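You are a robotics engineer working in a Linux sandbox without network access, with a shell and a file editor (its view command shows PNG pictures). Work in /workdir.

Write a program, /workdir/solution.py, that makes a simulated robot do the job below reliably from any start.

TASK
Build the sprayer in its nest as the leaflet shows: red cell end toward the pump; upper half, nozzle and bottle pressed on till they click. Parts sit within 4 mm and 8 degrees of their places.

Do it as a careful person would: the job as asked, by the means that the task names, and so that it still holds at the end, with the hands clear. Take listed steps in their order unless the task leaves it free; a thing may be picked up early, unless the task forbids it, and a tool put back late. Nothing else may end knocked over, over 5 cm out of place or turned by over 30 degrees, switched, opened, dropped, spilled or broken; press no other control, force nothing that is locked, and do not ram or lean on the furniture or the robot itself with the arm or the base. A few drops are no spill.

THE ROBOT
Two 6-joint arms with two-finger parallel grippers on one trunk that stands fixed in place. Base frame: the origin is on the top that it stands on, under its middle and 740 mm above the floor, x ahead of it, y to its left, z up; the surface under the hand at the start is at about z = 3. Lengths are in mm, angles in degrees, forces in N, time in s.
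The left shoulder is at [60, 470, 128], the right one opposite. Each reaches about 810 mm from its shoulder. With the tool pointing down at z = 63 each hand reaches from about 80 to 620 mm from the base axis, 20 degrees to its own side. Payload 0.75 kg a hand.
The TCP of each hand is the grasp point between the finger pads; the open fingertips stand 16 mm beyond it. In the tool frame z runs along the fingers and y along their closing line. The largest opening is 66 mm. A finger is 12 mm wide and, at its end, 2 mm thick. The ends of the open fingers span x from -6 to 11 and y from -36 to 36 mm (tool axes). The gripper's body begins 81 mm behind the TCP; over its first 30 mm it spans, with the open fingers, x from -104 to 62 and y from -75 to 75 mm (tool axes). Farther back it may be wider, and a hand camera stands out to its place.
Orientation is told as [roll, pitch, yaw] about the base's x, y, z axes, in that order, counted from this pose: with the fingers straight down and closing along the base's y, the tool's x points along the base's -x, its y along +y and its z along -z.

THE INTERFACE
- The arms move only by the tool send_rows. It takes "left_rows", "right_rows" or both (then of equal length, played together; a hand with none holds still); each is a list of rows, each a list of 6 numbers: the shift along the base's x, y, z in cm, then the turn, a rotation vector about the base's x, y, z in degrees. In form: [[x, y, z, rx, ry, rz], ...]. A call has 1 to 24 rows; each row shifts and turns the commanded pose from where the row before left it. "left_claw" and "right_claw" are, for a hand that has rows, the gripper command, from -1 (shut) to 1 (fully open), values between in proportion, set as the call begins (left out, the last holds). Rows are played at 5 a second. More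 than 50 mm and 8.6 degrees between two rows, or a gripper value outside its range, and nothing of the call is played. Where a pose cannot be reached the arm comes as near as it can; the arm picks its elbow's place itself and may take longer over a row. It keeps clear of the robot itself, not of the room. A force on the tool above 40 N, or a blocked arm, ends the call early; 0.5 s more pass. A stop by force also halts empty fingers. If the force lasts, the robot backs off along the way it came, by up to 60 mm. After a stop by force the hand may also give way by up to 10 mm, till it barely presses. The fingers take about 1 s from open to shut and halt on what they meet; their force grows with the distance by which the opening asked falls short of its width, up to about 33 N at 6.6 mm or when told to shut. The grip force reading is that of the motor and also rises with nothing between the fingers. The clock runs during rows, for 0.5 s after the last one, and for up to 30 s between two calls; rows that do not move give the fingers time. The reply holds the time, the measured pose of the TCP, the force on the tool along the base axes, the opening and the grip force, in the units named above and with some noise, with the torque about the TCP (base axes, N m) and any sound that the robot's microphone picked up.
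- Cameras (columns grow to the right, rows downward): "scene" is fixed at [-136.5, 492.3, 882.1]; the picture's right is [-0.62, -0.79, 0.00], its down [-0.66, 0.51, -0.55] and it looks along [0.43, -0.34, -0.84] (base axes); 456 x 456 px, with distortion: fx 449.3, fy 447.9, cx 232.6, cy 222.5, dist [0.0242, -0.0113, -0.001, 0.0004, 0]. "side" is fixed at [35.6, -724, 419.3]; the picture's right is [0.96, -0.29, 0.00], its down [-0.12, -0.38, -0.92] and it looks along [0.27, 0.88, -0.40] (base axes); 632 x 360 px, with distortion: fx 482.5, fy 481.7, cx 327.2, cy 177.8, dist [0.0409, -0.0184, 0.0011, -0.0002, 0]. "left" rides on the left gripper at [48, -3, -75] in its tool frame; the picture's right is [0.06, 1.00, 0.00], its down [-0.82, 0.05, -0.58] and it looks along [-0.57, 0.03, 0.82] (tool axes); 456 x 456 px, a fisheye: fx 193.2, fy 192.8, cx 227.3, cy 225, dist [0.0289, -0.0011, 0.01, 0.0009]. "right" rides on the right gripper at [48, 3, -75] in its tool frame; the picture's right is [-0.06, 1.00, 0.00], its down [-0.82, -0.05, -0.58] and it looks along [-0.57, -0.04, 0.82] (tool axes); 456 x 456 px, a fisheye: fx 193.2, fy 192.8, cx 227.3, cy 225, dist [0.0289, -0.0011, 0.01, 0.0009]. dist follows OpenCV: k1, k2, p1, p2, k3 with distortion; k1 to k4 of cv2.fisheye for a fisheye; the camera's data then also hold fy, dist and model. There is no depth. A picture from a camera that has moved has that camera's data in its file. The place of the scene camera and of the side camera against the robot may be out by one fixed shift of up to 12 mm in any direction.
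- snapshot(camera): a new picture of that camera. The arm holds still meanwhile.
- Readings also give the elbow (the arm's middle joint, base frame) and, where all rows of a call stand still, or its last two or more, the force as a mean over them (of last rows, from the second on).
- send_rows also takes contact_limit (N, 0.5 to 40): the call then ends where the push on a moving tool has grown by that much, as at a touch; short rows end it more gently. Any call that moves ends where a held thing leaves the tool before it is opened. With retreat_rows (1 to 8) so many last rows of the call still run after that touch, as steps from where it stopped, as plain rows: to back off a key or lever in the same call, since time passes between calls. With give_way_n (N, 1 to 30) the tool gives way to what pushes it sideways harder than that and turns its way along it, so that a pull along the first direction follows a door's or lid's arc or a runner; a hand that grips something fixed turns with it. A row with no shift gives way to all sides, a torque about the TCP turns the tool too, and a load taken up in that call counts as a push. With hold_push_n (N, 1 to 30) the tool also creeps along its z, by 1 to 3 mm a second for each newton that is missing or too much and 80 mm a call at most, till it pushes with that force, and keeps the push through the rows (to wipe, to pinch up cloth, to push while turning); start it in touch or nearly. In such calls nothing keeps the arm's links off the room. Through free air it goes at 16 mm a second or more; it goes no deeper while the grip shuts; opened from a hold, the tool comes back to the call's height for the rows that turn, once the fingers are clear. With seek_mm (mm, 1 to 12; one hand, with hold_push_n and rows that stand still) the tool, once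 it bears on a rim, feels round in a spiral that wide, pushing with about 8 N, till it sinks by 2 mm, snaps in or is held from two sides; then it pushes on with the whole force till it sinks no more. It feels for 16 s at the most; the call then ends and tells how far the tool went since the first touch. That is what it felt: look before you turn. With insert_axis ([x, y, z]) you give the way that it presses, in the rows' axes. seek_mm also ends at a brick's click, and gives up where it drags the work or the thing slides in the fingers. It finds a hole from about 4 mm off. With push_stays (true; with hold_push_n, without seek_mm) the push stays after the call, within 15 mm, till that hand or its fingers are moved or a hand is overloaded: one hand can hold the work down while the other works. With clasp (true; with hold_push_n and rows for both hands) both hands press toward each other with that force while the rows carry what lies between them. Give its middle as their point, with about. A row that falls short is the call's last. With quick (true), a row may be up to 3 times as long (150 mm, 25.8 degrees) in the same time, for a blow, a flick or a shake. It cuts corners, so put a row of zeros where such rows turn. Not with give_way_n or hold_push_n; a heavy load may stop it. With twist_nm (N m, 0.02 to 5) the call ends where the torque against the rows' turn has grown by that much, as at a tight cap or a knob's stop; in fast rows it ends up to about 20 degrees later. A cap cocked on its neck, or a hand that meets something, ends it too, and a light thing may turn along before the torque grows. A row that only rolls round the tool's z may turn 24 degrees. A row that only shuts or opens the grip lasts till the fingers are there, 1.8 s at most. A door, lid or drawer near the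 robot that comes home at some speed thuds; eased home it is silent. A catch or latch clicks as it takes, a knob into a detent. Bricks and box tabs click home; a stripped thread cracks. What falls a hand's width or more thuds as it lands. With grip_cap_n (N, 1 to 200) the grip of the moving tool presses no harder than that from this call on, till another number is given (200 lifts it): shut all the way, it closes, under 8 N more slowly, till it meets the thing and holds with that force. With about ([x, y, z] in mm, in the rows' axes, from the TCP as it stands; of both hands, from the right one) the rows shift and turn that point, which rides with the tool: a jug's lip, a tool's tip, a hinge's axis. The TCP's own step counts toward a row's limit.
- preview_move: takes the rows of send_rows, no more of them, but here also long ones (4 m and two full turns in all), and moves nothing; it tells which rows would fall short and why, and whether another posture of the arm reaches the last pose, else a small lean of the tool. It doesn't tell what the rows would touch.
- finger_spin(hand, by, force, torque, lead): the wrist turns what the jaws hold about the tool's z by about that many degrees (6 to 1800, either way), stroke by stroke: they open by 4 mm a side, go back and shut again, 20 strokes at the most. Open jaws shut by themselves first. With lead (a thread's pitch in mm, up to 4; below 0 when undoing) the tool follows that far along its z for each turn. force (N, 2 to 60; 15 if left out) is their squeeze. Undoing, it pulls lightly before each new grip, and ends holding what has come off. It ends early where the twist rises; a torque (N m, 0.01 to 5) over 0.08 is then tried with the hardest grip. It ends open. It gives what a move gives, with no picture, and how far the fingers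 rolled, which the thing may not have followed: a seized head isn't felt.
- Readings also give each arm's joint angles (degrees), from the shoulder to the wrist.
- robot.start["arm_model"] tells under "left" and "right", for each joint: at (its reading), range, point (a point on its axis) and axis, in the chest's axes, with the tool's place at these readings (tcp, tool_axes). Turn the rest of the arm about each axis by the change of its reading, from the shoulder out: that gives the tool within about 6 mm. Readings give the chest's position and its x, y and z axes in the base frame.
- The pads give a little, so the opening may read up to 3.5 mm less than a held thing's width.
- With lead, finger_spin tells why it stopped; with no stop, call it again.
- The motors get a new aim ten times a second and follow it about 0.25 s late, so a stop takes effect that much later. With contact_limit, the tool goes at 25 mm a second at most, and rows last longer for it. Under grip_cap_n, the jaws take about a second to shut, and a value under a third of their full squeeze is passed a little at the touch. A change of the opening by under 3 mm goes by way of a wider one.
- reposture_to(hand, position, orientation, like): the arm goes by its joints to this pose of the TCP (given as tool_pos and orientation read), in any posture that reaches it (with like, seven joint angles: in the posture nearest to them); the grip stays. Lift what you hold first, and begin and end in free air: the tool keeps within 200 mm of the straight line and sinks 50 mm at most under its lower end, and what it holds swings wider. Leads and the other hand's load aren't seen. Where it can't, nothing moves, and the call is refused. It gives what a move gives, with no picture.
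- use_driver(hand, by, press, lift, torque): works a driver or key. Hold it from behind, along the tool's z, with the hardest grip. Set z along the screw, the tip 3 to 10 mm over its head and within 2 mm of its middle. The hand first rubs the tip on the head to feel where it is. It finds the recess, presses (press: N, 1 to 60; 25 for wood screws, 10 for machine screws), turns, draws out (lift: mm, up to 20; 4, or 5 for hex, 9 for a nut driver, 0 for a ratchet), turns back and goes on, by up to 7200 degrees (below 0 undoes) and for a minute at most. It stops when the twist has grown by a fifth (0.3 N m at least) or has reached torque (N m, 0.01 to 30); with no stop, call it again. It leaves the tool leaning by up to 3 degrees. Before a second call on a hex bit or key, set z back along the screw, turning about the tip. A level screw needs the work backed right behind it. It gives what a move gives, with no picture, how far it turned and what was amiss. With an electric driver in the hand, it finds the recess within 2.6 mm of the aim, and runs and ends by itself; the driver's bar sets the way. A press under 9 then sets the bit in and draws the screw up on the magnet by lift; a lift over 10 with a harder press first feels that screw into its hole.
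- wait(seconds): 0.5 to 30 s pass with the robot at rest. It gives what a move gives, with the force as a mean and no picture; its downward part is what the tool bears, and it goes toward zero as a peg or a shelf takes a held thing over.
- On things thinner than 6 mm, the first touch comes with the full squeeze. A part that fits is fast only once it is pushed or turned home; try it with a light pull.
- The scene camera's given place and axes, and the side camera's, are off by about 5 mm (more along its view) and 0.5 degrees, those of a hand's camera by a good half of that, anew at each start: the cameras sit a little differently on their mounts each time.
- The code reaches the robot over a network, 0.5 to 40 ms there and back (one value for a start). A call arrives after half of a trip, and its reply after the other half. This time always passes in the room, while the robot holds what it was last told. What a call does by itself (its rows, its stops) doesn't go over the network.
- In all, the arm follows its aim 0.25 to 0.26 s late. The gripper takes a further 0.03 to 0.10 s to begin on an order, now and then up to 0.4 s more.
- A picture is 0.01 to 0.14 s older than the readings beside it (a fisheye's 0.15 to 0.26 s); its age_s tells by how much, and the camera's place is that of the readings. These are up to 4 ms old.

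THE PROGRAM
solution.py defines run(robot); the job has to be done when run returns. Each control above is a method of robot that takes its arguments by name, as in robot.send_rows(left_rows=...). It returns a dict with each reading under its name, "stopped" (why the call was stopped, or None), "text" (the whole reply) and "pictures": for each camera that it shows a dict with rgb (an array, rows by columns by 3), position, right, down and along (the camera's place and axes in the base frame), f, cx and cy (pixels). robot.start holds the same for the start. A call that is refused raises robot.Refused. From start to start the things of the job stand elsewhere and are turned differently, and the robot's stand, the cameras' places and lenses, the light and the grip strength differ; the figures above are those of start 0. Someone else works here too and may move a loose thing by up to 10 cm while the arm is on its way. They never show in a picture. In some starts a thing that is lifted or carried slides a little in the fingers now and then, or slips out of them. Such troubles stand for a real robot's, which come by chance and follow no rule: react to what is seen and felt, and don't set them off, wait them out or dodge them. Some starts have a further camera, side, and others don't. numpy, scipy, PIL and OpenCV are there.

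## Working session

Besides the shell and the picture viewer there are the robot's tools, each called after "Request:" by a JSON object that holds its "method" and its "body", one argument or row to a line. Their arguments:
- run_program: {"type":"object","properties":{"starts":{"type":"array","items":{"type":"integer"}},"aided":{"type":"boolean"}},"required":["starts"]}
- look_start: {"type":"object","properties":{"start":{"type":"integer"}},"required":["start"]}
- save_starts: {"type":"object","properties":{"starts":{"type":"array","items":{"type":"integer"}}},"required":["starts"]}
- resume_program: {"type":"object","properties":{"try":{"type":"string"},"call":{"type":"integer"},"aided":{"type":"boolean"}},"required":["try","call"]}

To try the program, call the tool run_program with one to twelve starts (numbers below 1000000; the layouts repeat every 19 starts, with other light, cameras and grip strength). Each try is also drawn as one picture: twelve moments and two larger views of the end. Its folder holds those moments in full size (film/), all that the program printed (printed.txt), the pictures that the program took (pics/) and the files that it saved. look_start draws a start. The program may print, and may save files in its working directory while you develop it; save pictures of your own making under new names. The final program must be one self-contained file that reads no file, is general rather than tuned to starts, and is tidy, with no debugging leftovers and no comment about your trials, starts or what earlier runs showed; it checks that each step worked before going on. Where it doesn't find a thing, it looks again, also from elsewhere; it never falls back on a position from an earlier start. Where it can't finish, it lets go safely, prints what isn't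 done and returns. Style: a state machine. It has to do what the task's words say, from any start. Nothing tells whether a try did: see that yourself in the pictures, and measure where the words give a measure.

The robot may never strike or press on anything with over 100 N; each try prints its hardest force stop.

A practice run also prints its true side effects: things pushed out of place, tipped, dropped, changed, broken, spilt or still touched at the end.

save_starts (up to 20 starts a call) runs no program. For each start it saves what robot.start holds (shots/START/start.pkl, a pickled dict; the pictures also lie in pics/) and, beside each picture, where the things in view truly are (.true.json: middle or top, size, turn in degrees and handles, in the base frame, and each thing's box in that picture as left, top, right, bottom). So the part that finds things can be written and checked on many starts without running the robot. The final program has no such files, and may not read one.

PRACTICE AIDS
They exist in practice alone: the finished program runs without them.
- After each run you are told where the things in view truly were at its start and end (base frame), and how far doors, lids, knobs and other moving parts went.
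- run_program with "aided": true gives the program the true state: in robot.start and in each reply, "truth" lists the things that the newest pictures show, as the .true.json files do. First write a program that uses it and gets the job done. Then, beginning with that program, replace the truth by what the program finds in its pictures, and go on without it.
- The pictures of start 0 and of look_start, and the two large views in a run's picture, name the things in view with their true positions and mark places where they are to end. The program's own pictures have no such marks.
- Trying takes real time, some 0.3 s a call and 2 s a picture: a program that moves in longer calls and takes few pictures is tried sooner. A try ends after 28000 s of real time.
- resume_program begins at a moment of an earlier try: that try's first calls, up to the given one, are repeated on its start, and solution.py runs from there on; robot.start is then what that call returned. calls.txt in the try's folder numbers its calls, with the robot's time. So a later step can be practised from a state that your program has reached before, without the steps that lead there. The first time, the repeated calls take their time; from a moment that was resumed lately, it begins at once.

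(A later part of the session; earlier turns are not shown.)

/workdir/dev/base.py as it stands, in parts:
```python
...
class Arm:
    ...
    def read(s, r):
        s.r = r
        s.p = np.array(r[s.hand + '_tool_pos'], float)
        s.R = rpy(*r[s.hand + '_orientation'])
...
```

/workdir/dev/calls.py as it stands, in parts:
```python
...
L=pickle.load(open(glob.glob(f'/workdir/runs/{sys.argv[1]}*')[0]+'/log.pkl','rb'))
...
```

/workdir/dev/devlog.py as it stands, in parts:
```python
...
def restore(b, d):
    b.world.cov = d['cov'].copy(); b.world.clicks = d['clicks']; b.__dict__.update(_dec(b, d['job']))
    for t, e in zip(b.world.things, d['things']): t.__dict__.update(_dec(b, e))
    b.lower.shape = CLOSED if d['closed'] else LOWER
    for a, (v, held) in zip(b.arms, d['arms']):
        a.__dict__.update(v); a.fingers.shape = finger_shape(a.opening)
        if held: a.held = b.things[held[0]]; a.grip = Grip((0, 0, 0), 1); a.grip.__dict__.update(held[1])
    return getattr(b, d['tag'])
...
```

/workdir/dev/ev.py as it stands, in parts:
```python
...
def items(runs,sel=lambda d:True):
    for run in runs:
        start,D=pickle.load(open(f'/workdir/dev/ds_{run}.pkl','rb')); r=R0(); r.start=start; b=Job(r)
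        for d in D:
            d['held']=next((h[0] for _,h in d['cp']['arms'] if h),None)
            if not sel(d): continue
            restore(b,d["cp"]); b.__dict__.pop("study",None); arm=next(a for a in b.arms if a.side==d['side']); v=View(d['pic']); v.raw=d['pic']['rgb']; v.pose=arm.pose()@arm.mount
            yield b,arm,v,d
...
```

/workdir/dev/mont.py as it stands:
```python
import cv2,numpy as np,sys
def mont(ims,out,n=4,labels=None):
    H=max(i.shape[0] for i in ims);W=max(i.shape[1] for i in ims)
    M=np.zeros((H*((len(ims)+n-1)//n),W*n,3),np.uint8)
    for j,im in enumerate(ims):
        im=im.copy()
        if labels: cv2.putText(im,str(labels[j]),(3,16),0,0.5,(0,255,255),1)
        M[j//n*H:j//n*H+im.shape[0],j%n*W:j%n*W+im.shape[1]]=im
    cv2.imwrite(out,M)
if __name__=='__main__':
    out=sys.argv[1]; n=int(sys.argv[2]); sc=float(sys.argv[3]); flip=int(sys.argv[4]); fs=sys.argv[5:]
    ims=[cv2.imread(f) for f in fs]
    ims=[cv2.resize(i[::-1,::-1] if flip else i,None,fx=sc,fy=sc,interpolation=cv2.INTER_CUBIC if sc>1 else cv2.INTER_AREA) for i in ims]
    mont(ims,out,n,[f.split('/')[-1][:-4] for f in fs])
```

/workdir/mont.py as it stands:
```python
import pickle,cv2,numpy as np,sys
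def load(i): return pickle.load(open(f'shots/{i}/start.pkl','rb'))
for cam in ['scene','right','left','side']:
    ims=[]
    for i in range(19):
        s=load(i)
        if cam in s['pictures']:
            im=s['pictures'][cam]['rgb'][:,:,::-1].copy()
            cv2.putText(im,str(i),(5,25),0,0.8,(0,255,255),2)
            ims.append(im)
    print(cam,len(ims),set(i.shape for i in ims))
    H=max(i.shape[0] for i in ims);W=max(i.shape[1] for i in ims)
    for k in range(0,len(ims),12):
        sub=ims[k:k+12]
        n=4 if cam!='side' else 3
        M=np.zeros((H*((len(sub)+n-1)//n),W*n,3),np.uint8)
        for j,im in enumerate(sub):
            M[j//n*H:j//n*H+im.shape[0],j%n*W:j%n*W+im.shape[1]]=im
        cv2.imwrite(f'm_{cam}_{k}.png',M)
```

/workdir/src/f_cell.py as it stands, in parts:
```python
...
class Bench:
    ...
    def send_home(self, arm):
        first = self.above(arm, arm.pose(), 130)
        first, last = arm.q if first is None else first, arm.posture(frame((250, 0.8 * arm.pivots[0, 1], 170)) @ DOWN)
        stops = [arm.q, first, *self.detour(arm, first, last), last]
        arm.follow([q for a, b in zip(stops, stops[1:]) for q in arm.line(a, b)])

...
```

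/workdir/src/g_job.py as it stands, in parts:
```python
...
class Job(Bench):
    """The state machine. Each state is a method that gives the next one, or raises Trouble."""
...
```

```bash
cd /workdir; cat src/g_*.py
```

```text
# ---------------------------------------------------------------- the job

class Job(Bench):
    """The state machine. Each state is a method that gives the next one, or raises Trouble."""

    PATIENCE = 8

    def __init__(self, robot):
        super().__init__(robot)
        self.thing, self.arm, self.parking = self.nest, None, None
        self.stocked = [thing for thing in self.things.values() if thing.part.stock is not None]
        self.setbacks = dict.fromkeys(self.world.things, 0)
        self.inspected, self.nudges, self.done = False, 0, False

    def run(self, state=None):
        state = state or self.take_bearings
        while state:
            dbg('STATE', state.__name__, self.thing.name, 'call', len(self.robot.log) - 1)  #DEV
            checkpoint(self, state.__name__)  #DEV
            try:
                state = state()
            except (Trouble, self.robot.Refused) as trouble:
                print('Setback:', trouble)
                dbg('SETBACK', trouble)  #DEV
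                self.setbacks[self.thing] += 1
                onward = self.recover if self.setbacks[self.thing] <= self.PATIENCE else self.give_up
                state = {self.give_up: self.withdraw, self.withdraw: None}.get(state, onward)

    # ---- where things belong

    def target(self, thing):
        housing = self.lower.pose if self.lower in self.seated and thing is not self.lower else self.nest.pose @ HOUSING_IN_NEST
        return housing @ thing.part.seat

    def offset(self, thing):
        """How far a part is from its place, along and about its own axes."""
        return gap(inv(self.target(thing)) @ thing.pose, np.eye(4)) * thing.freedom

    def sits(self, thing, aside, proud, askew):
        """Whether the pictures put a part this near to its place."""
        off = self.offset(thing)
        dbg('   offset', thing.name, off.round(1), self.robot.rel(thing.name))  #DEV
        return norm(off[:2]) < aside and off[2] < proud and norm(off[3:]) < askew

    def latches(self):
        """The seated parts that should each have given one click."""
        return [thing for thing in self.seated if thing is self.upper or thing.part.entry is not None]

    def book(self, thing):
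        """Count a part as seated."""
        self.seated.append(thing)
        if thing is self.lower:
            thing.freedom = np.array([1, 1, 0, 0, 0, 1.0])
            self.world.suppose(thing, frame((*thing.own[:2, 3], HOUSING_IN_NEST[2, 3]), (0, 0, heading(thing.own))), np.ones(6))
        if thing is self.upper:
            self.upper.known, self.lower.shape = False, CLOSED

    def unbook(self, thing):
        """Count a part as lying loose about its seat."""
        self.seated.remove(thing)
        self.world.suppose(thing, self.target(thing), np.full(6, 2))
        if thing is self.upper:
            self.lower.shape = LOWER

    def patch(self, thing, pose, margin):
        """Points that cover the ground under a thing and a margin round it."""
        low, high = thing.shape.points.min(0) - margin, thing.shape.points.max(0) + margin
        spread = [np.linspace(low[k], high[k], int((high[k] - low[k]) / 6) + 2) for k in range(3)]
        grid = np.stack(np.meshgrid(*spread), -1).reshape(-1, 3)
        return np.unique((carry(pose, grid) * [1, 1, 0] / 6).round(), axis=0) * 6

    def in_the_way(self, thing):
        return self.relief(self.patch(thing, thing.pose, 20), [(LOWER, self.target(self.lower))]).max() > 0

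    def free_places(self, thing):
        """Poses in which a part can be put down on level ground, clear of everything else; the nearest first."""
        bodies = [(other.shape, other.pose) for other in self.others(thing) + [self.nest]] + [(LOWER, self.target(self.lower))]
        spots = [carry(self.nest.own, (x, y, 0)) for x in range(-200, 261, 25) for y in range(-150, 451, 25)]
        spots.sort(key=lambda spot: norm(spot - self.nest.own[:3, 3]) + 0.5 * norm(spot - thing.pose[:3, 3]))
        aim = heading(self.target(thing))
        for spot in spots:
            if np.ptp(self.relief(spot + box(-18, 18, -18, 18, 0, 0), bodies)) < 0.5:
                for yaw in (aim, aim + 90, aim - 90, heading(thing.pose)):
                    pose = frame(spot, (0, 0, yaw)) @ thing.part.rests[0]
                    points = self.patch(thing, pose, 22)
                    ground = self.relief(points, bodies)
                    if np.ptp(ground) < 0.5 and ground[0] < 10 and not self.intrusion(points):
                        yield raised(pose, ground[0])

    def relay(self, thing):
        """The best free place to put a part down at on its way to its seat: the cost, the way there, the pose."""
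        best = 12, None, None
        for number, pose in zip(range(60), self.free_places(thing)):
            onward = self.plan(thing, pose, self.target(thing))[0] + number / 30
            if onward < best[0]:
                cost, way = self.plan(thing, thing.pose, pose)
                best = min(best, (cost + onward, way, pose), key=lambda option: option[0])
            if best[0] < 1 + number / 8:
                break
        return best

    def place_within_reach(self, arm):
        """A free place that the arm can reach with what it holds, or None."""
        poses = (pose for _, pose in zip(range(200), self.free_places(arm.held)))
        tools = ((pose, pose @ inv(arm.held.own)) for pose in poses)
        return next((pose for pose, tool in tools if arm.posture(tool, 3) is not None and self.cramped(tool) < 20), None)

    # ---- steps that several states share

    def holding(self, height, shift=(0, 0, 0)):
        """The tool pose that has the held part at a height over its place, shifted along its own axes."""
        return raised(self.target(self.thing) @ frame(shift), height) @ inv(self.thing.own)

    def pick_up(self, way):
        self.arm = way[0]
        self.pinch(self.thing, *way)
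        self.rise(self.arm)
        self.watch(self.arm)

    def rise(self, arm):
        """Lift the hand; a nozzle or bottle that is on the sprayer is first drawn off it."""
        thing = arm.held
        if thing and thing.part.entry is not None and norm(self.offset(thing)[:3]) < thing.part.free - 4:
            way = self.target(thing)[:3, :3] @ thing.part.entry
            arm.go(moved(arm.pose(), -way * (thing.part.free + self.offset(thing)[:3] @ thing.part.entry)), 3, still=2, learn=0)
        self.hover(arm, raised(arm.pose(), 10), 4, learn=0)
        self.hover(arm, raised(arm.pose(), max(70 - arm.pose()[2, 3], 0)), 15, still=2)

    def tap(self, shift, lookout=None):
        """Line the held part up over its seat and lower it till it touches."""
        arm, thing = self.arm, self.thing
        half = thing in (self.lower, self.upper)
        weight, height = (1, 1, 0.25, *[1.3 if half else 0.2] * 3), 8 if half else 7
        arm.go(self.holding(thing.part.free, shift), 8, still=2)
        self.watch(arm, lookout)
        if half:
            arm.settle(self.holding(thing.part.free, shift), 1.5, weight)
            arm.go(moved(self.holding(0, shift), arm.sweep(height)), 5, still=2, learn=0.3)
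            self.watch(arm, lookout)
        arm.settle(moved(self.holding(0, shift), arm.sweep(height)), 0.6 if half else 0.5, weight)
        arm.touch_down(16, 5)
        self.jostle()

    def bring(self):
        """Carry the held part to just over its seat."""
        self.travel(self.arm, self.holding(self.thing.part.free + 22))
        lookout = self.post_lookout(self.arm, self.target(self.thing)) if self.thing is self.upper else None
        if lookout:
            self.world.loosen(self.thing, np.full(6, 1.5))
        self.watch(self.arm, lookout)
        self.hover(self.arm, self.holding(self.thing.part.free + 9), 12, still=2)
        return lookout

    def seating(self):
        """The state that takes the held part on."""
        part = self.thing.part
        if self.parking is not None:
            return self.park
        return self.push if part.entry is not None else self.slot if part.ledge else self.bed if part.drop else self.lay

    # ---- states

    def take_bearings(self):
        """Calibrate both hand cameras on their fingers and on the nest."""
        views = {}
        for arm in self.arms:
            arm.sync()
            for _ in range(4):
                views[arm] = arm.snap()
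                if self.calibrate(arm, views[arm]):
                    break
                arm.go(moved(arm.pose(), (-30, 0, 0)), still=3, opening=66)
            else:
                views[arm] = arm.snap()
        for arm in reversed(self.arms):
            inward = -np.sign(arm.pivots[0, 1])
            for y in (-130, 0, -250, 100):
                if self.orient(arm, views[arm]):
                    break
                self.travel(arm, frame((self.nest.own[0, 3] + 20 if self.nest.known else 240, inward * y, 200)) @ DOWN)
                views[arm] = arm.snap()
        if not self.nest.known:
            raise Trouble('the nest was not found')
        for thing in self.things.values():
            thing.own = self.nest.own @ frame((0, 280 * (thing in (self.lower, self.upper)), 0))
        return self.choose

    def choose(self):
        """Take the leaflet's next part; but first clear the nest, and look the inside over before it is closed."""
        for thing in self.stocked:
            self.world.suppose(thing, self.nest.own @ thing.part.stock, (1, 1, 0.3, 0.5, 0.5, 1))
        if self.world.clicks < len(self.latches()):
            return self.press
        todo = [thing for thing in self.things.values() if thing not in self.seated]
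        if not todo:
            return self.review
        self.thing, self.parking = todo[0], None
        if self.thing is self.upper and not self.inspected:
            return self.move_aside if self.upper.known and self.in_the_way(self.upper) else self.inspect
        if self.thing is self.lower and self.lower.known:
            for thing in (self.things['cell'], self.things['pump']):
                if not thing.known or self.in_the_way(thing):
                    self.thing = thing
                    return self.move_aside if thing.known else self.find
        return self.fetch if self.thing.known else self.find

    def find(self):
        if self.search(self.thing):
            return self.choose
        print('The %s was not found.' % self.thing.name)
        return self.give_up

    def fetch(self):
        """Pick the part up for its seat."""
        thing = self.thing
        self.stocked = [other for other in self.stocked if other is not thing]
        cost, way = self.plan(thing, thing.pose, self.target(thing))
        if cost > 5 + 4 * bool(thing.part.ledge) and self.relay(thing)[0] + 2 < min(cost, 11):
            return self.move_aside
        if way is None:
            thing.known = False
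            raise Trouble('the %s lies where no hand can take it' % thing.name)
        self.pick_up(way)
        return self.seating()

    def move_aside(self):
        """Pick the part up for a free place from which it can go on to its seat."""
        _, way, self.parking = self.relay(self.thing)
        if way is None:
            self.thing.known = False
            raise Trouble('the %s cannot be moved to a free place' % self.thing.name)
        self.pick_up(way)
        return self.park

    def park(self):
        """Put the held part down at its free place."""
        arm, thing = self.arm, self.thing

        def tool(height):
            return raised(self.parking, height) @ inv(thing.own)
        self.travel(arm, tool(30))
        self.look(arm, thing)
        arm.go(tool(8), 8, still=2)
        arm.settle(tool(7), 1.5)
        arm.touch_down(25, 3)
        self.let_go(arm)
        return self.choose

    def lay(self):
        """Lower a housing half into its place; where it does not go down, lift it, look and try again."""
        thing, shift = self.thing, np.zeros(3)
        lookout = self.bring()
        for _ in range(4):
            self.tap(shift, lookout)
            if self.world.clicks > 0:
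                return self.release
            self.watch(self.arm, lookout)
            if self.sits(thing, 5, 6.5, 4) if thing is self.lower else self.sits(thing, 1.3, 4.5, 1.6):
                return self.release
            shift[:2] = np.clip(shift[:2] - 0.4 * self.offset(thing)[:2], -2, 2)
        raise Trouble('the %s does not go down into its seat' % thing.name)

    def bed(self):
        """Lower the cell or pump as far into its bed as the fingers can go, and let it settle."""
        arm, part = self.arm, self.thing.part
        self.bring()
        arm.go(self.holding(part.free), 8, still=2)
        self.watch(arm)
        arm.settle(self.holding(part.free), 0.8)
        arm.go(self.holding(part.drop), 4, still=1, learn=0.3)
        self.let_go(arm, 2.5)
        return self.check

    def slot(self):
        """Set the collar or a plate into its groove: it is in when it stands lower than on the ledge beside that."""
        arm, thing = self.arm, self.thing
        beside, step = thing.part.ledge
        self.bring()
        self.tap(np.array(beside))
        on_ledge, shift = arm.q, np.zeros(3)

        def height(q):
            return (arm.pose(q) @ thing.own)[2, 3]
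        for _ in range(5):
            shift[2] = np.clip(height(on_ledge) - step - self.target(thing)[2, 3], -4, 4)
            self.tap(shift)
            self.watch(arm)
            proud = height(arm.q) - height(on_ledge) + step
            dbg('   felt %.2f' % proud)  #DEV
            if self.sits(thing, 3, 7, 6) and abs(proud) < 0.8:
                return self.release
            shift[:2] = np.clip(shift[:2] - 0.4 * self.offset(thing)[:2], -2, 2)
        raise Trouble('the %s does not go down into its groove' % thing.name)

    def push(self):
        """Push the held nozzle or bottle on till it clicks."""
        arm, thing, part = self.arm, self.thing, self.thing.part

        def tool(back, height=0.0):
            return self.holding(height, -part.entry * back)
        self.travel(arm, tool(part.free, 30))
        self.watch(arm)
        self.hover(arm, tool(part.free, 10), 10, still=2)
        self.watch(arm)
        arm.settle(tool(part.free, 8), 1)
        for _ in range(3):
            arm.go(tool(part.free), 4, still=2, learn=0.3)
            self.watch(arm)
            arm.settle(tool(part.free), 0.6, (1, 1, 1, 0.4, 0.4, 0.4))
            self.sits(thing, 0, 0, 0)  #DEV
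            lowest = self.world.clicks
            for back in np.linspace(part.free, 3, int(part.free / 4) + 1)[1:]:
                arm.go(tool(back), 5, still=2, learn=0.3)
                dbg('   push', self.offset(thing).round(1), arm.force.round(1))  #DEV
                lowest = min(lowest, self.world.clicks)
            way, idle = self.target(thing)[:3, :3] @ part.entry, arm.force
            for _ in range(11):
                lowest = min(lowest, self.world.clicks)
                if self.world.clicks > lowest or (idle - arm.force) @ way > 12 or self.offset(thing)[:3] @ part.entry > 8:
                    break
                arm.lean(2 * way)
                dbg('   push', self.offset(thing).round(1), arm.force.round(1))  #DEV
            self.jostle()
            if self.world.clicks > lowest:
                self.jostle(2.5)
                return self.release
        raise Trouble('the %s does not click' % thing.name)

    def release(self):
        """Let go of a part that is in its place."""
        self.let_go(self.arm)
        return self.check

    def check(self):
        """See that the part that was let go lies in its seat. A click is proof enough."""
        thing = self.thing
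        self.jostle()
        self.world.suppose(thing, self.target(thing), np.full(6, 2.5 if thing is self.lower else 1.5))
        if thing is self.upper or thing.part.entry is not None:
            self.book(thing)
            self.look(self.arm)
            return self.choose
        limits = (5, 4, 2.6) if thing is self.lower else (3.5, 3, 7)
        seen = thing is not self.lower and thing in self.look(self.arm, thing) and self.sits(thing, *limits)
        for turn in (0, 40):
            if seen:
                break
            seen = thing in self.survey(carry(thing.pose, thing.shape.points.mean(0)), turn, thing) and self.sits(thing, *limits)
        if not seen:
            thing.known = False
            raise Trouble('the %s does not lie in its seat' % thing.name)
        self.book(thing)
        return self.choose

    def inspect(self):
        """See that all inner parts still lie in their seats."""
        doubted = [thing for thing in self.seated if thing is not self.lower]
        for turn, y in ((0, 10), (40, -50), (-40, 60)):
            for thing in doubted:
                self.world.suppose(thing, self.target(thing), np.full(6, 1.5))
            seen = self.survey(carry(self.lower.pose, (-35, y, 0)), turn, *doubted)
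            doubted = [thing for thing in doubted if not (thing in seen and self.sits(thing, 4, 3.5, 8))]
            if not doubted:
                self.inspected = True
                return self.choose
        for self.thing in doubted:
            self.unbook(self.thing)
            self.thing.known = False
        raise Trouble('the %s has left its seat' % self.thing.name)

    def press(self):
        """Press the upper half down with shut fingertips till it clicks; if it won't, the last latch is done over."""
        self.thing, before = self.upper, self.world.clicks
        holds = [spin(z=yaw) @ DOWN @ frame((-3, 0, -15.4)) for yaw in (0, 45, -45, 90, -90)]
        for point in PRESS_POINTS:
            spot = self.lower.pose @ frame(point)
            ways = [(arm, hold) for hold in holds for arm in sorted(self.arms, key=lambda arm: arm is not self.arm)
                    if arm.posture(spot @ hold, 5) is not None and not self.cramped(spot @ hold)]
            if not ways:
                continue
            self.arm, hold = ways[0]
            self.travel(self.arm, raised(spot @ hold, 25), opening=0)
            self.arm.play([], 4)
            self.jostle()
            self.look(self.arm)
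            tool = self.lower.pose @ frame(point) @ hold
            self.arm.go(moved(tool, self.arm.sweep(9)), 8, still=2)
            self.arm.settle(moved(tool, self.arm.sweep(8)), 1.5)
            self.arm.touch_down(16, 14, lambda: self.world.clicks > before)
            self.hover(self.arm, raised(tool, 25), 8, learn=0)
            if self.world.clicks > before:
                return self.choose
        self.thing = self.latches()[-1]
        self.unbook(self.thing)
        self.inspected = self.thing is not self.upper or self.setbacks[self.upper] % 3 < 2
        raise Trouble('the %s has not clicked' % self.thing.name)

    def review(self):
        """Look the finished sprayer over."""
        outer = [self.things['nozzle'], self.things['bottle']]
        doubted = list(outer)
        for turn in (0, 40, -40):
            self.jostle(1.5)
            for thing in outer:
                self.world.suppose(thing, self.target(thing), np.full(6, 1.5))
            seen = self.survey(carry(self.lower.pose, (-40, -30, 0)), turn, *outer)
            doubted = [thing for thing in doubted if not (thing in seen and self.sits(thing, 4, 4, 8))]
            if not doubted:
                self.done = self.sits(self.lower, 4, 1, 2.5)
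                return self.withdraw if self.sits(self.lower, 1.5, 1, 2.5) or self.nudges > 1 else self.centre
        print('The %s has clicked, but is not seen in its place.' % doubted[0].name)
        return self.withdraw

    def centre(self):
        """Bring the sprayer to the middle of the nest's play, by closing the fingers where its handle belongs."""
        self.thing, self.nudges = self.lower, self.nudges + 1
        way = self.plan(self.upper, self.target(self.lower), self.target(self.lower))[1]
        if way is None:
            return self.withdraw
        arm, grip, hold = way

        def over(height):
            return raised(self.target(self.lower), height) @ hold
        self.travel(arm, over(40), opening=grip.width + 2 * grip.room)
        self.look(arm)
        arm.go(over(14), 10, still=2)
        self.look(arm)
        arm.go(over(0), 5, still=2, learn=0.3)
        arm.settle(over(0), 0.6, (1, 1, 0.6, 0.6, 0.6, 1.2))
        arm.play([], 8, opening=grip.width - 5)
        self.let_go(arm)
        return self.choose

    def recover(self):
        """Get the hands free of whatever went wrong, and go on from what is left."""
        for arm in self.arms:
            arm.play([], 3)
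            if arm.held and arm.opening < arm.grip.width - 4.2:
                self.world.suppose(arm.held, arm.held.pose, np.ones(6))
                arm.held.known, arm.held = False, None
            if arm.held and self.world.clicks > len(self.latches()):
                return self.release
            if arm.pose()[2, 3] < 65:
                self.rise(arm)
        if not self.nest.known:
            return self.take_bearings
        if not (self.arm and self.arm.held):
            return self.choose
        if self.setbacks[self.thing] % 3 == 0 and not self.thing.part.ledge and self.parking is None:
            self.parking = self.place_within_reach(self.arm)
            if self.thing is self.lower:
                self.things['cell'].known = self.things['pump'].known = False
        return self.seating()

    def give_up(self):
        """Put down what is held."""
        for arm in self.arms:
            if arm.held and self.world.clicks <= len(self.latches()):
                self.rise(arm)
                self.arm, self.thing, self.parking = arm, arm.held, self.place_within_reach(arm)
                if self.parking is not None:
                    self.park()
        return self.withdraw

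    def withdraw(self):
        """Say what is not done, let go and take both hands away."""
        todo = [name for name, thing in self.things.items() if thing not in self.seated]
        print('The sprayer is built.' if self.done else 'Not done: ' + (', '.join(todo) or 'not all parts hold or sit well'))
        for arm in self.arms:
            if arm.held:
                arm.touch_down(120, 3)
                self.let_go(arm)
        for arm in self.arms:
            self.send_home(arm)
        return None
```

```bash
cd /workdir; cat dev/devlog.py mk.sh dev/show.py dev/calls.py; cat dev/dataset.py
```

```text
import pickle, os, time, glob, sys, traceback
np.set_printoptions(precision=2, suppress=True, linewidth=200)
DBG = [None]
def dbg(*a):
    if DBG[0] is None: print(*a)
    elif DBG[0]: print(*a, file=DBG[0]); DBG[0].flush()
class Log:
    def __init__(s, robot):
        s._r = robot; s.start = robot.start; s.Refused = robot.Refused; s.log = [('start', {}, s._strip(robot.start))]; s.marks = {}; s.cps = {}
    def _strip(s, r):
        r = dict(r); r['pictures'] = {c: dict(p) for c, p in r.get('pictures', {}).items()}; return r
    def __getattr__(s, name):
        def f(**kw):
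            r = getattr(s._r, name)(**kw); s.log.append((name, kw, s._strip(r))); return r
        return f
    def note(s, view): s.marks[len(s.log) - 1] = (view.marks, view.pose.copy())
    def truth(s, name=None):
        T = {}
        for l in s.log:
            for t in (l[2] or {}).get('truth', []): T[t['name']] = t
        return T if name is None else T.get(TRUE[name])
    def rel(s, name):
        x = s.truth(name)
        return '' if not x else ('T %s %s %s %s' % (x['centre'], x['yaw'], x['tilt'], x['foot_top_z'])).replace('.0', '')
    def save(s):
        pickle.dump(s.log, open('log.pkl', 'wb')); pickle.dump(s.marks, open('marks.pkl', 'wb')); pickle.dump(s.cps, open('cps.pkl', 'wb'))
TRUE = {'lower half': 'lower housing half', 'upper half': 'upper housing half', 'cell': 'purple battery cell', 'pump': 'sprayer pump', 'collar': 'flanged bottle collar', 'muzzle plate': 'muzzle plate', 'switch panel': 'black-keyed switch panel', 'nozzle': 'spray nozzle', 'bottle': 'sprayer bottle'}
ARMKEYS = ('q', 'aim', 'sag', 'error', 'mount', 'told_mount', 'opening', 'force')
def _enc(b, v):
    if isinstance(v, Thing): return ('T', v.name)
    if isinstance(v, Arm): return ('A', v.side)
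    if isinstance(v, list): return ('L', [_enc(b, x) for x in v])
    if isinstance(v, dict): return ('D', [(_enc(b, k), _enc(b, x)) for k, x in v.items()])
    return ('V', v.copy() if isinstance(v, np.ndarray) else v)
def _dec(b, e):
    k, v = e
    if k == 'T': return next(t for t in b.world.things if t.name == v)
    if k == 'A': return next(a for a in b.arms if a.side == v)
    if k == 'L': return [_dec(b, x) for x in v]
    if k == 'D': return {_dec(b, p): _dec(b, q) for p, q in v}
    return v
def checkpoint(b, tag):
    if not hasattr(b.robot, 'cps'): return
    b.robot.cps[len(b.robot.log) - 1] = dict(tag=tag, cov=b.world.cov.copy(), clicks=b.world.clicks,
        things=[_enc(b, {k: v for k, v in t.__dict__.items() if k not in ('shape', 'part', 'slot')}) for t in b.world.things], closed=b.lower.shape is CLOSED,
        job=_enc(b, {k: v for k, v in b.__dict__.items() if k not in ('robot', 'world', 'arms', 'things')}),
        arms=[({k: getattr(a, k) for k in ARMKEYS}, a.held and (a.held.name, dict(a.grip.__dict__))) for a in b.arms])
def restore(b, d):
    b.world.cov = d['cov'].copy(); b.world.clicks = d['clicks']; b.__dict__.update(_dec(b, d['job']))
    for t, e in zip(b.world.things, d['things']): t.__dict__.update(_dec(b, e))
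    b.lower.shape = CLOSED if d['closed'] else LOWER
    for a, (v, held) in zip(b.arms, d['arms']):
        a.__dict__.update(v); a.fingers.shape = finger_shape(a.opening)
        if held: a.held = b.things[held[0]]; a.grip = Grip((0, 0, 0), 1); a.grip.__dict__.update(held[1])
    return getattr(b, d['tag'])
def true_pose(name, x):
    c = np.array(x['centre'], float); yaw = x['yaw']
    if 'half' in name: return frame((c[0], c[1], 20.6 if 'lower' in name else 0), (0, 0, yaw + 90)) @ frame((58.5, 0, 0)) @ spin(y=-2.45 if 'lower' in name else 0)
    if name == 'cell': return frame(c, (0, 0, yaw + 90))
    if name == 'pump': return frame(c, (0, 0, yaw)) @ frame((-17, 0, 0))
RESUME = None
def run(robot):
    robot = Log(robot); DBG[0] = open('dbg.txt', 'w'); t0 = time.time(); c0 = time.process_time()
    try:
        state = None
        if RESUME:
            d = glob.glob('/workdir/runs/' + RESUME[0])[0]; now = robot.start; old = pickle.load(open(d + '/log.pkl', 'rb')); robot.start = old[0][2]
            robot.log = old[:RESUME[1] + 1]; job = Job(robot); state = restore(job, pickle.load(open(d + '/cps.pkl', 'rb'))[RESUME[1]])
        else: job = Job(robot)
        (experiment(job) if 'experiment' in globals() else job.run(state))
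    except Exception:
        dbg(traceback.format_exc()); print(traceback.format_exc()[-300:])
    finally:
        dbg('END calls', len(robot.log), 'real', round(time.time() - t0), 'cpu', round(time.process_time() - c0)); robot.save()
#!/bin/sh
cd /workdir; cat src/[a-h]_*.py dev/devlog.py $3 > solution.py; [ -n "$1" ] && echo "RESUME = ('$1', $2)" >> solution.py; python -m py_compile solution.py
import sys
exec(open('/workdir/dev/use.py').read())
def load(run):
    d=glob.glob(f'/workdir/runs/{run}*')[0]
    return pickle.load(open(d+'/log.pkl','rb')), pickle.load(open(d+'/marks.pkl','rb'))
def pic(L,M,i,sc=1.5,crop=(60,345,70,390),m=True,g=1.0):
    p=list(L[i][2]['pictures'].values())[0]; v=View(p)
    if i in M and m: v.marks=M[i][0]
    im=marks(v,sc,crop,g,raw=p['rgb'].astype(float)); cv2.putText(im,str(i),(3,14),0,.5,(0,255,255),1); return im
if __name__=='__main__':
    L,M=load(sys.argv[1]); ids=[int(a) for a in sys.argv[2].split(',')]
    kw=dict(a.split('=') for a in sys.argv[3:]); kw={k:eval(v) for k,v in kw.items()}; n=kw.pop('n',3)
    ims=[pic(L,M,i,**kw) for i in ids]
    while len(ims)%n and len(ims)>n: ims.append(0*ims[0])
    cv2.imwrite('/workdir/v.png',np.vstack([np.hstack(ims[i:i+n]) for i in range(0,len(ims),n)]))
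import sys,pickle,glob,numpy as np
np.set_printoptions(precision=1,suppress=True,linewidth=200)
L=pickle.load(open(glob.glob(f'/workdir/runs/{sys.argv[1]}*')[0]+'/log.pkl','rb'))
for i in range(int(sys.argv[2]),int(sys.argv[3])):
    n,kw,r=L[i]
    if n!='send_rows': print(i,n); continue
    s='left' if 'left_rows' in kw else 'right'; R=np.array(kw[s+'_rows']); 
    print(i,s[0],len(R),(R.sum(0)*[10,10,10,1,1,1]),'->',np.array(r[s+'_tool_pos']),np.array(r[s+'_joint angles'])[[0,1,3,4,5,6]],'F',np.array(r[s+'_wrist_force']),r[s+'_opening'],r.get('heard') or '',(r['stopped'] or '')[:60])
"""replay a run with the same source; dump the world before each study"""
exec(open('/workdir/dev/use.py').read()); exec(open('/workdir/dev/devlog.py').read())
class Tape:
    Refused=KeyError
    def __init__(s,L): s.L=L; s.start=L[0][2]; s.i=0
    def __getattr__(s,name):
        def f(**kw):
            s.i+=1; assert s.L[s.i][0]==name,(s.i,name); return s.L[s.i][2]
        return f
DBG[0]=False
run_=sys.argv[1]; L=pickle.load(open(glob.glob(f'/workdir/runs/{run_}*')[0]+'/log.pkl','rb'))
R=Log(Tape(L)); b=Job(R); out=[]; old=b.study
def study(arm,view,*things):
    i=len(R.log)-1; keep=R.cps.get(i); checkpoint(b,'choose'); cp=R.cps.pop(i)
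    out.append(dict(run=run_,i=i,cp=cp,side=arm.side,pic=R.log[i][2]['pictures'][arm.side],things=[t.name for t in things],truth=R.truth()))
    return old(arm,view,*things)
b.study=study
try: b.run()
except Exception as e: print('stopped',repr(e))
print(run_,len(out),R._r.i,len(L)); pickle.dump((L[0][2],out),open(f'/workdir/dev/ds_{run_}.pkl','wb'))
```

```bash
cd /workdir; grep -n "STATE\|SETBACK\|CUT\|CRAMP\|END\|plan" runs/040_start29/dbg.txt | tail -50; tail -30 runs/040_start29/dbg.txt | cut -c1-220; cat dev/use.py
```

```text
354:   plan switch panel 3.1 right (0, 0, 11) 7 lean 20
361:STATE slot switch panel call 242
396:SETBACK the switch panel does not go down into its groove
397:STATE recover switch panel call 331
398:STATE slot switch panel call 335
409:STATE release switch panel call 373
410:STATE check switch panel call 377
413:STATE choose switch panel call 378
414:STATE inspect upper half call 378
421:STATE choose upper half call 380
422:STATE fetch upper half call 380
423:   plan upper half 0.1 left (-66, 74.29599999999999, 7) 9 lean 0
430:STATE lay upper half call 395
431:SETBACK row 1 steps farther than a row can; nothing moved
432:STATE recover upper half call 397
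433:STATE lay upper half call 399
434:SETBACK row 1 steps farther than a row can; nothing moved
435:STATE recover upper half call 400
436:STATE lay upper half call 402
437:SETBACK row 1 steps farther than a row can; nothing moved
438:STATE recover upper half call 403
439:STATE park upper half call 405
443:STATE choose upper half call 419
444:STATE fetch upper half call 419
445:   plan upper half 0.1 left (-66, 74.29599999999999, 7) 9 lean 1
452:STATE lay upper half call 429
453:SETBACK row 1 steps farther than a row can; nothing moved
454:STATE recover upper half call 430
455:STATE lay upper half call 432
456:SETBACK row 1 steps farther than a row can; nothing moved
457:STATE recover upper half call 433
458:STATE lay upper half call 435
459:SETBACK row 1 steps farther than a row can; nothing moved
460:STATE recover upper half call 436
461:STATE park upper half call 438
465:STATE choose upper half call 450
466:STATE fetch upper half call 450
467:   plan upper half 0.1 left (-66, 74.29599999999999, 7) 9 lean 1
474:STATE lay upper half call 461
475:SETBACK row 1 steps farther than a row can; nothing moved
476:STATE recover upper half call 462
477:STATE lay upper half call 464
478:SETBACK row 1 steps farther than a row can; nothing moved
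479:STATE recover upper half call 465
480:STATE lay upper half call 467
481:SETBACK row 1 steps farther than a row can; nothing moved
482:STATE give_up upper half call 468
487:STATE withdraw upper half call 482
488:SETBACK row 1 steps farther than a row can; nothing moved
489:END calls 484 real 815 cpu 61
STATE recover upper half call 436
STATE park upper half call 438
   look 440 l nest 0.90/0.09 lower half 0.92/0.15 upper half 0.77/0.52
   settle 0 [ 0.3  1.  -1.8  0.4  0.  -0.2]
   touch 7.3 F 2.0 6.25 lag 1.2
STATE choose upper half call 450
STATE fetch upper half call 450
   plan upper half 0.1 left (-66, 74.29599999999999, 7) 9 lean 1
   look 452 l nest 0.41/0.19 lower half 0.59/0.31 upper half 0.93/0.66
   look 454 l nest 0.43/0.18 lower half 0.61/0.21 upper half 0.96/0.67
   settle 2 [-0.  -0.2 -1.6  0.1 -0.7  0.2]
   settle 0 [-0.2  0.   0.8 -0.1 -0.3  0.2]
   gripped upper half 34.6 [-0.5  0.6 -1.3 -0.4 -0.1 -0.2]
   look 461 l nest 0.88/0.06 lower half 0.57/0.12 upper half 0.68/0.42
STATE lay upper half call 461
SETBACK row 1 steps farther than a row can; nothing moved
STATE recover upper half call 462
STATE lay upper half call 464
SETBACK row 1 steps farther than a row can; nothing moved
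STATE recover upper half call 465
STATE lay upper half call 467
SETBACK row 1 steps farther than a row can; nothing moved
STATE give_up upper half call 468
   widened upper half (0.39869281045751637, 0.49038461538461536)
   look 472 l nest 0.90/0.09 lower half 0.83/0.13 upper half 0.78/0.49
   settle 0 [-1.2  0.8 -0.6 -0.1 -0.1 -0.1]
   touch 6.5 F 2.3 8.43 lag 1.4
STATE withdraw upper half call 482
SETBACK row 1 steps farther than a row can; nothing moved
END calls 484 real 815 cpu 61
import sys,pickle,glob,os
sys.path.insert(0,'/workdir/dev')
for f in sorted(glob.glob('/workdir/src/[a-h]_*.py')): exec(compile(open(f).read(),f,'exec'))
from mont import mont
np.set_printoptions(precision=2,suppress=True,linewidth=180)
class Fake:
    def __init__(s,start): s.start=start
def marks(view,sc=2,crop=(0,350,0,456),g=1.0,raw=None):
    im=cv2.resize(np.clip((view.rgb if raw is None else raw)[:,:,::-1]*g,0,255).astype(np.uint8),None,fx=sc,fy=sc,interpolation=cv2.INTER_CUBIC)
    for px,m in getattr(view,'marks',[]):
        for (x,y),e in zip((px+.5)*sc-.5,m):
            cv2.circle(im,(int(round(x)),int(round(y))),1,(0,255,0) if abs(e)<1 else (0,0,255),-1)
    return np.ascontiguousarray(im[int(crop[0]*sc):int(crop[1]*sc),int(crop[2]*sc):int(crop[3]*sc)][::-1,::-1])
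def session(*runs):
    out=[]
    for run in runs:
        d=glob.glob(f'/workdir/runs/{run:03d}_*')[0]; L=pickle.load(open(d+'/log.pkl','rb'))
        for tag,side,i,pose,mount,op in pickle.load(open(d+'/shots.pkl','rb')):
            p=L[i][2]['pictures'][side]; v=View(p); v.raw=p['rgb']; v.pose=pose; v.prior=pose.copy(); v.tag=tag; v.id=f'{run}.{i}'; v.mount=mount; v.opening=op; out.append(v)
    return out
def crop(v,centre,half,size=300,g=1.0,up=(0,0,1),fn=None):
    """perspective crop looking at centre, half = mm"""
    eye=v.pose[:3,3]; d=unit(np.asarray(centre,float)-eye); up=np.array(up,float)
    if abs(d@up)>0.95: up=np.array([1.,0,0])
    r=unit(np.cross(d,up)); u=np.cross(r,d); s=(np.arange(size)+.5)/size*2*half-half
    P=np.asarray(centre,float)+s[None,:,None]*r-s[:,None,None]*u
    im=cv2.remap(v.raw,v.pixels(P).astype(np.float32),None,cv2.INTER_CUBIC); im=np.ascontiguousarray(np.clip(im[:,:,::-1]*g,0,255).astype(np.uint8))
    if fn is not None:
        Q=fn(v)-eye; Q=Q/(Q@d)[:,None]*norm(centre-eye)
        for x,y in np.c_[Q@r+half,half-Q@u]*size/2/half-.5:
            if 0<=x<size-1 and 0<=y<size-1: im[int(round(y)),int(round(x))]=(0,0,255)
    return im
def ortho(v,F,x0,x1,y0,y1,res,g=1.0):
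    xs=x1-(np.arange(int((x1-x0)*res))+.5)/res; ys=y1-(np.arange(int((y1-y0)*res))+.5)/res
    X,Y=np.meshgrid(xs,ys,indexing='ij'); P=carry(F,np.stack([X,Y,0*X],-1))
    return np.clip(cv2.remap(v.raw,v.pixels(P).astype(np.float32),None,cv2.INTER_CUBIC)*g,0,255).astype(np.uint8)
from vis0 import grid
```

```bash
cd /workdir; python dev/calls.py 040_start29 376 400; cat > /tmp/t1.py <<'E'
exec(open('/workdir/dev/use.py').read()); exec(open('/workdir/dev/devlog.py').read())
d=glob.glob('/workdir/runs/040_start29')[0]; L=pickle.load(open(d+'/log.pkl','rb')); C=pickle.load(open(d+'/cps.pkl','rb'))
class R:
    start=L[0][2]; log=L; Refused=KeyError
    def send_rows(s,**kw):
        for k,v in kw.items(): print(k, np.array(v))
        raise SystemExit
b=Job(R()); restore(b,C[399]); a=b.arms[1]; print(a.q,a.aim,a.sag)
b.send_home(a)
E
python /tmp/t1.py
```

```text
376 r 3 [-5.8  1.2 21.6  0.8 -0.3  0.2] -> [327.3  79.7  55.5] [  71.2   61.    25.5  -22.4   88.7 -110.7] F [ 0.7 -1.4 -4. ] 13.8  
377 r 7 [-11.   -2.    3.3  -2.1   0.7  -0.4] -> [316.3  79.3  71.2] [  72.2   61.7   21.1  -22.4   93.4 -111.1] F [-2.6 -7.3 -2.1] 65.5  
378 snapshot
379 r 20 [   3.9  -72.2   59.3   32.9   18.  -112.5] -> [320.3   9.4 125.1] [62.8 39.7 49.7 -3.6 88.3 -1.6] F [ 3.7  6.9 -0.6] 65.5  
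380 snapshot
381 r 24 [ -24.9 -163.5   21.5    1.7   -0.1  -25.2] -> [ 296.2 -154.1  154.3] [55.3  5.9 97.  -4.3 73.7 17.1] F [4.  6.  0.4] 65.5  
382 r 7 [ -39.2 -229.4   14.3    0.8    1.   -36.2] -> [ 261.3 -382.9  177.4] [ 26.8 -28.5 126.9  -3.7  78.   24.5] F [3.6 2.2 1.3] 65.5  
383 l 11 [ 204.7 -107.7 -120.6    2.5    0.4  -27.2] -> [461.3 260.3  60.3] [27.4 23.1 90.7  0.6 64.6  3.2] F [-0.7  0.3  1.6] 53.2  
384 snapshot
385 l 4 [ -0.9   1.3 -22.   -0.5   0.3   0.3] -> [459.6 261.8  38.8] [27.1 24.6 92.7  1.1 61.3  2.6] F [-0.1 -0.8  2.3] 53.2  
386 snapshot
387 l 2 [ 1.5 -2.2 13.3 -1.1 -1.3 -0.1] -> [458.7 260.8  38.1] [27.1 24.5 93.1  1.6 60.8  2.3] F [ 6.2 -3.3 -2.6] 53.2  
388 l 4 [ -2.1   0.2 -32.3   1.3   0.8  -0. ] -> [459.8 261.4  19.1] [27.1 26.2 94.3  1.2 57.7  2.4] F [ 0.4 -1.5  2.4] 53.2  
389 l 2 [ 1.6 -3.7  4.5 -0.7  0.2 -0.3] -> [458.9 260.4  19. ] [27.2 26.2 94.3  1.3 57.7  2.6] F [-3.6  1.9 -0.4] 53.2  
390 l 2 [ 0.1 -0.   0.3  0.   0.  -0. ] -> [458.9 260.3  19. ] [27.3 26.2 94.3  1.3 57.7  2.6] F [-3.4  2.  -0.2] 53.2  
391 l 2 [ 1.   1.7  0.5  0.5 -0.2 -0.3] -> [458.9 260.8  19.3] [27.3 26.2 94.3  1.1 57.9  2.2] F [-2.7  0.8  0.1] 53.2  
392 l 9 [0. 0. 0. 0. 0. 0.] -> [458.4 260.5  19.7] [27.3 26.2 94.1  1.2 58.2  2.2] F [-3.2  0.8  0.4] 34.1  
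393 l 3 [ 1.1 -0.6 21.8 -0.6 -1.1 -0. ] -> [457.  260.2  30.4] [27.4 25.2 93.6  1.2 60.   2.5] F [ 1.1  0.2 -4.8] 34.1  
394 l 5 [-3.   1.4 41.9  0.   0.1 -0.1] -> [455.9 260.2  72.9] [27.4 21.5 90.6  1.2 66.6  2.6] F [ 0.1  0.2 -3.6] 34.1  
395 snapshot
396 l 24 [-184.1 -173.4   29.5    3.9   -4.6 -125.4] -> [273.5  89.5 114.2] [ 60.6  16.5  90.    0.3  71.8 -89.2] F [-2.7  4.3 -0.4] 34.1  
397 l 7 [ -7.2 -39.7 -37.1   1.   -1.  -30.5] -> [268.   47.   82.8] [  63.7   24.8   83.2    0.3   70.2 -117.2] F [-0.1 -0.3  1.7] 34.1  
398 l 3 [0. 0. 0. 0. 0. 0.] -> [267.9  47.1  82.5] [  63.7   24.8   83.3    0.3   70.1 -117.2] F [-0.7 -0.6  1.9] 34.1  
399 r 3 [0. 0. 0. 0. 0. 0.] -> [ 258.3 -384.   176.3] [ 26.7 -28.7 127.3  -3.6  78.3  24.4] F [1.5 1.9 0.4] 65.5  
[  26.72   85.47 -104.86   12.56  196.45   35.8 ] [ 27.11 -30.06 127.36  -3.45  78.42  24.65] [ 0.38 -3.24  0.76 -0.66 -1.6  -0.2 ]
right_rows [[ 2.19  1.37  8.4   4.27 -6.47 -0.93]
 [ 0.23  0.39  8.45  4.35 -6.41 -0.58]
 [-1.64 -0.55  7.93  4.33 -6.41 -0.24]
 [-3.29 -1.38  6.9   4.22 -6.47  0.06]
 [-4.59 -2.06  5.45  4.02 -6.56  0.29]
 [-5.46 -2.52  3.69  3.78 -6.68  0.42]
 [-5.86 -2.76  1.77  3.51 -6.81  0.44]
 [-5.76 -2.75 -0.17  3.26 -6.93  0.36]
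 [-5.18 -2.53 -1.96  3.06 -7.04  0.18]
 [-4.18 -2.1  -3.48  2.93 -7.11 -0.08]
 [-2.84 -1.52 -4.6   2.9  -7.13 -0.37]
 [-1.29 -0.83 -5.24  2.98 -7.11 -0.68]
 [ 0.35 -0.11 -5.36  3.16 -7.04 -0.95]
 [ 1.95  0.59 -4.96  3.43 -6.93 -1.14]
 [ 3.37  1.2  -4.07  3.76 -6.79 -1.23]
 [-0.23  0.44  0.02 -1.03 -0.42 -0.66]
 [-0.2   0.41  0.01 -0.92 -0.35 -0.6 ]
 [-0.17  0.38  0.01 -0.8  -0.28 -0.53]
 [-0.15  0.34  0.   -0.69 -0.22 -0.47]
 [-0.08  0.34 -0.1  -0.72  0.14 -0.38]
 [-0.11  0.27  0.   -0.47 -0.13 -0.33]
 [-0.09  0.23  0.   -0.36 -0.09 -0.28]
 [-0.07  0.19  0.   -0.25 -0.06 -0.22]
 [-0.05  0.15  0.   -0.15 -0.03 -0.18]]
```

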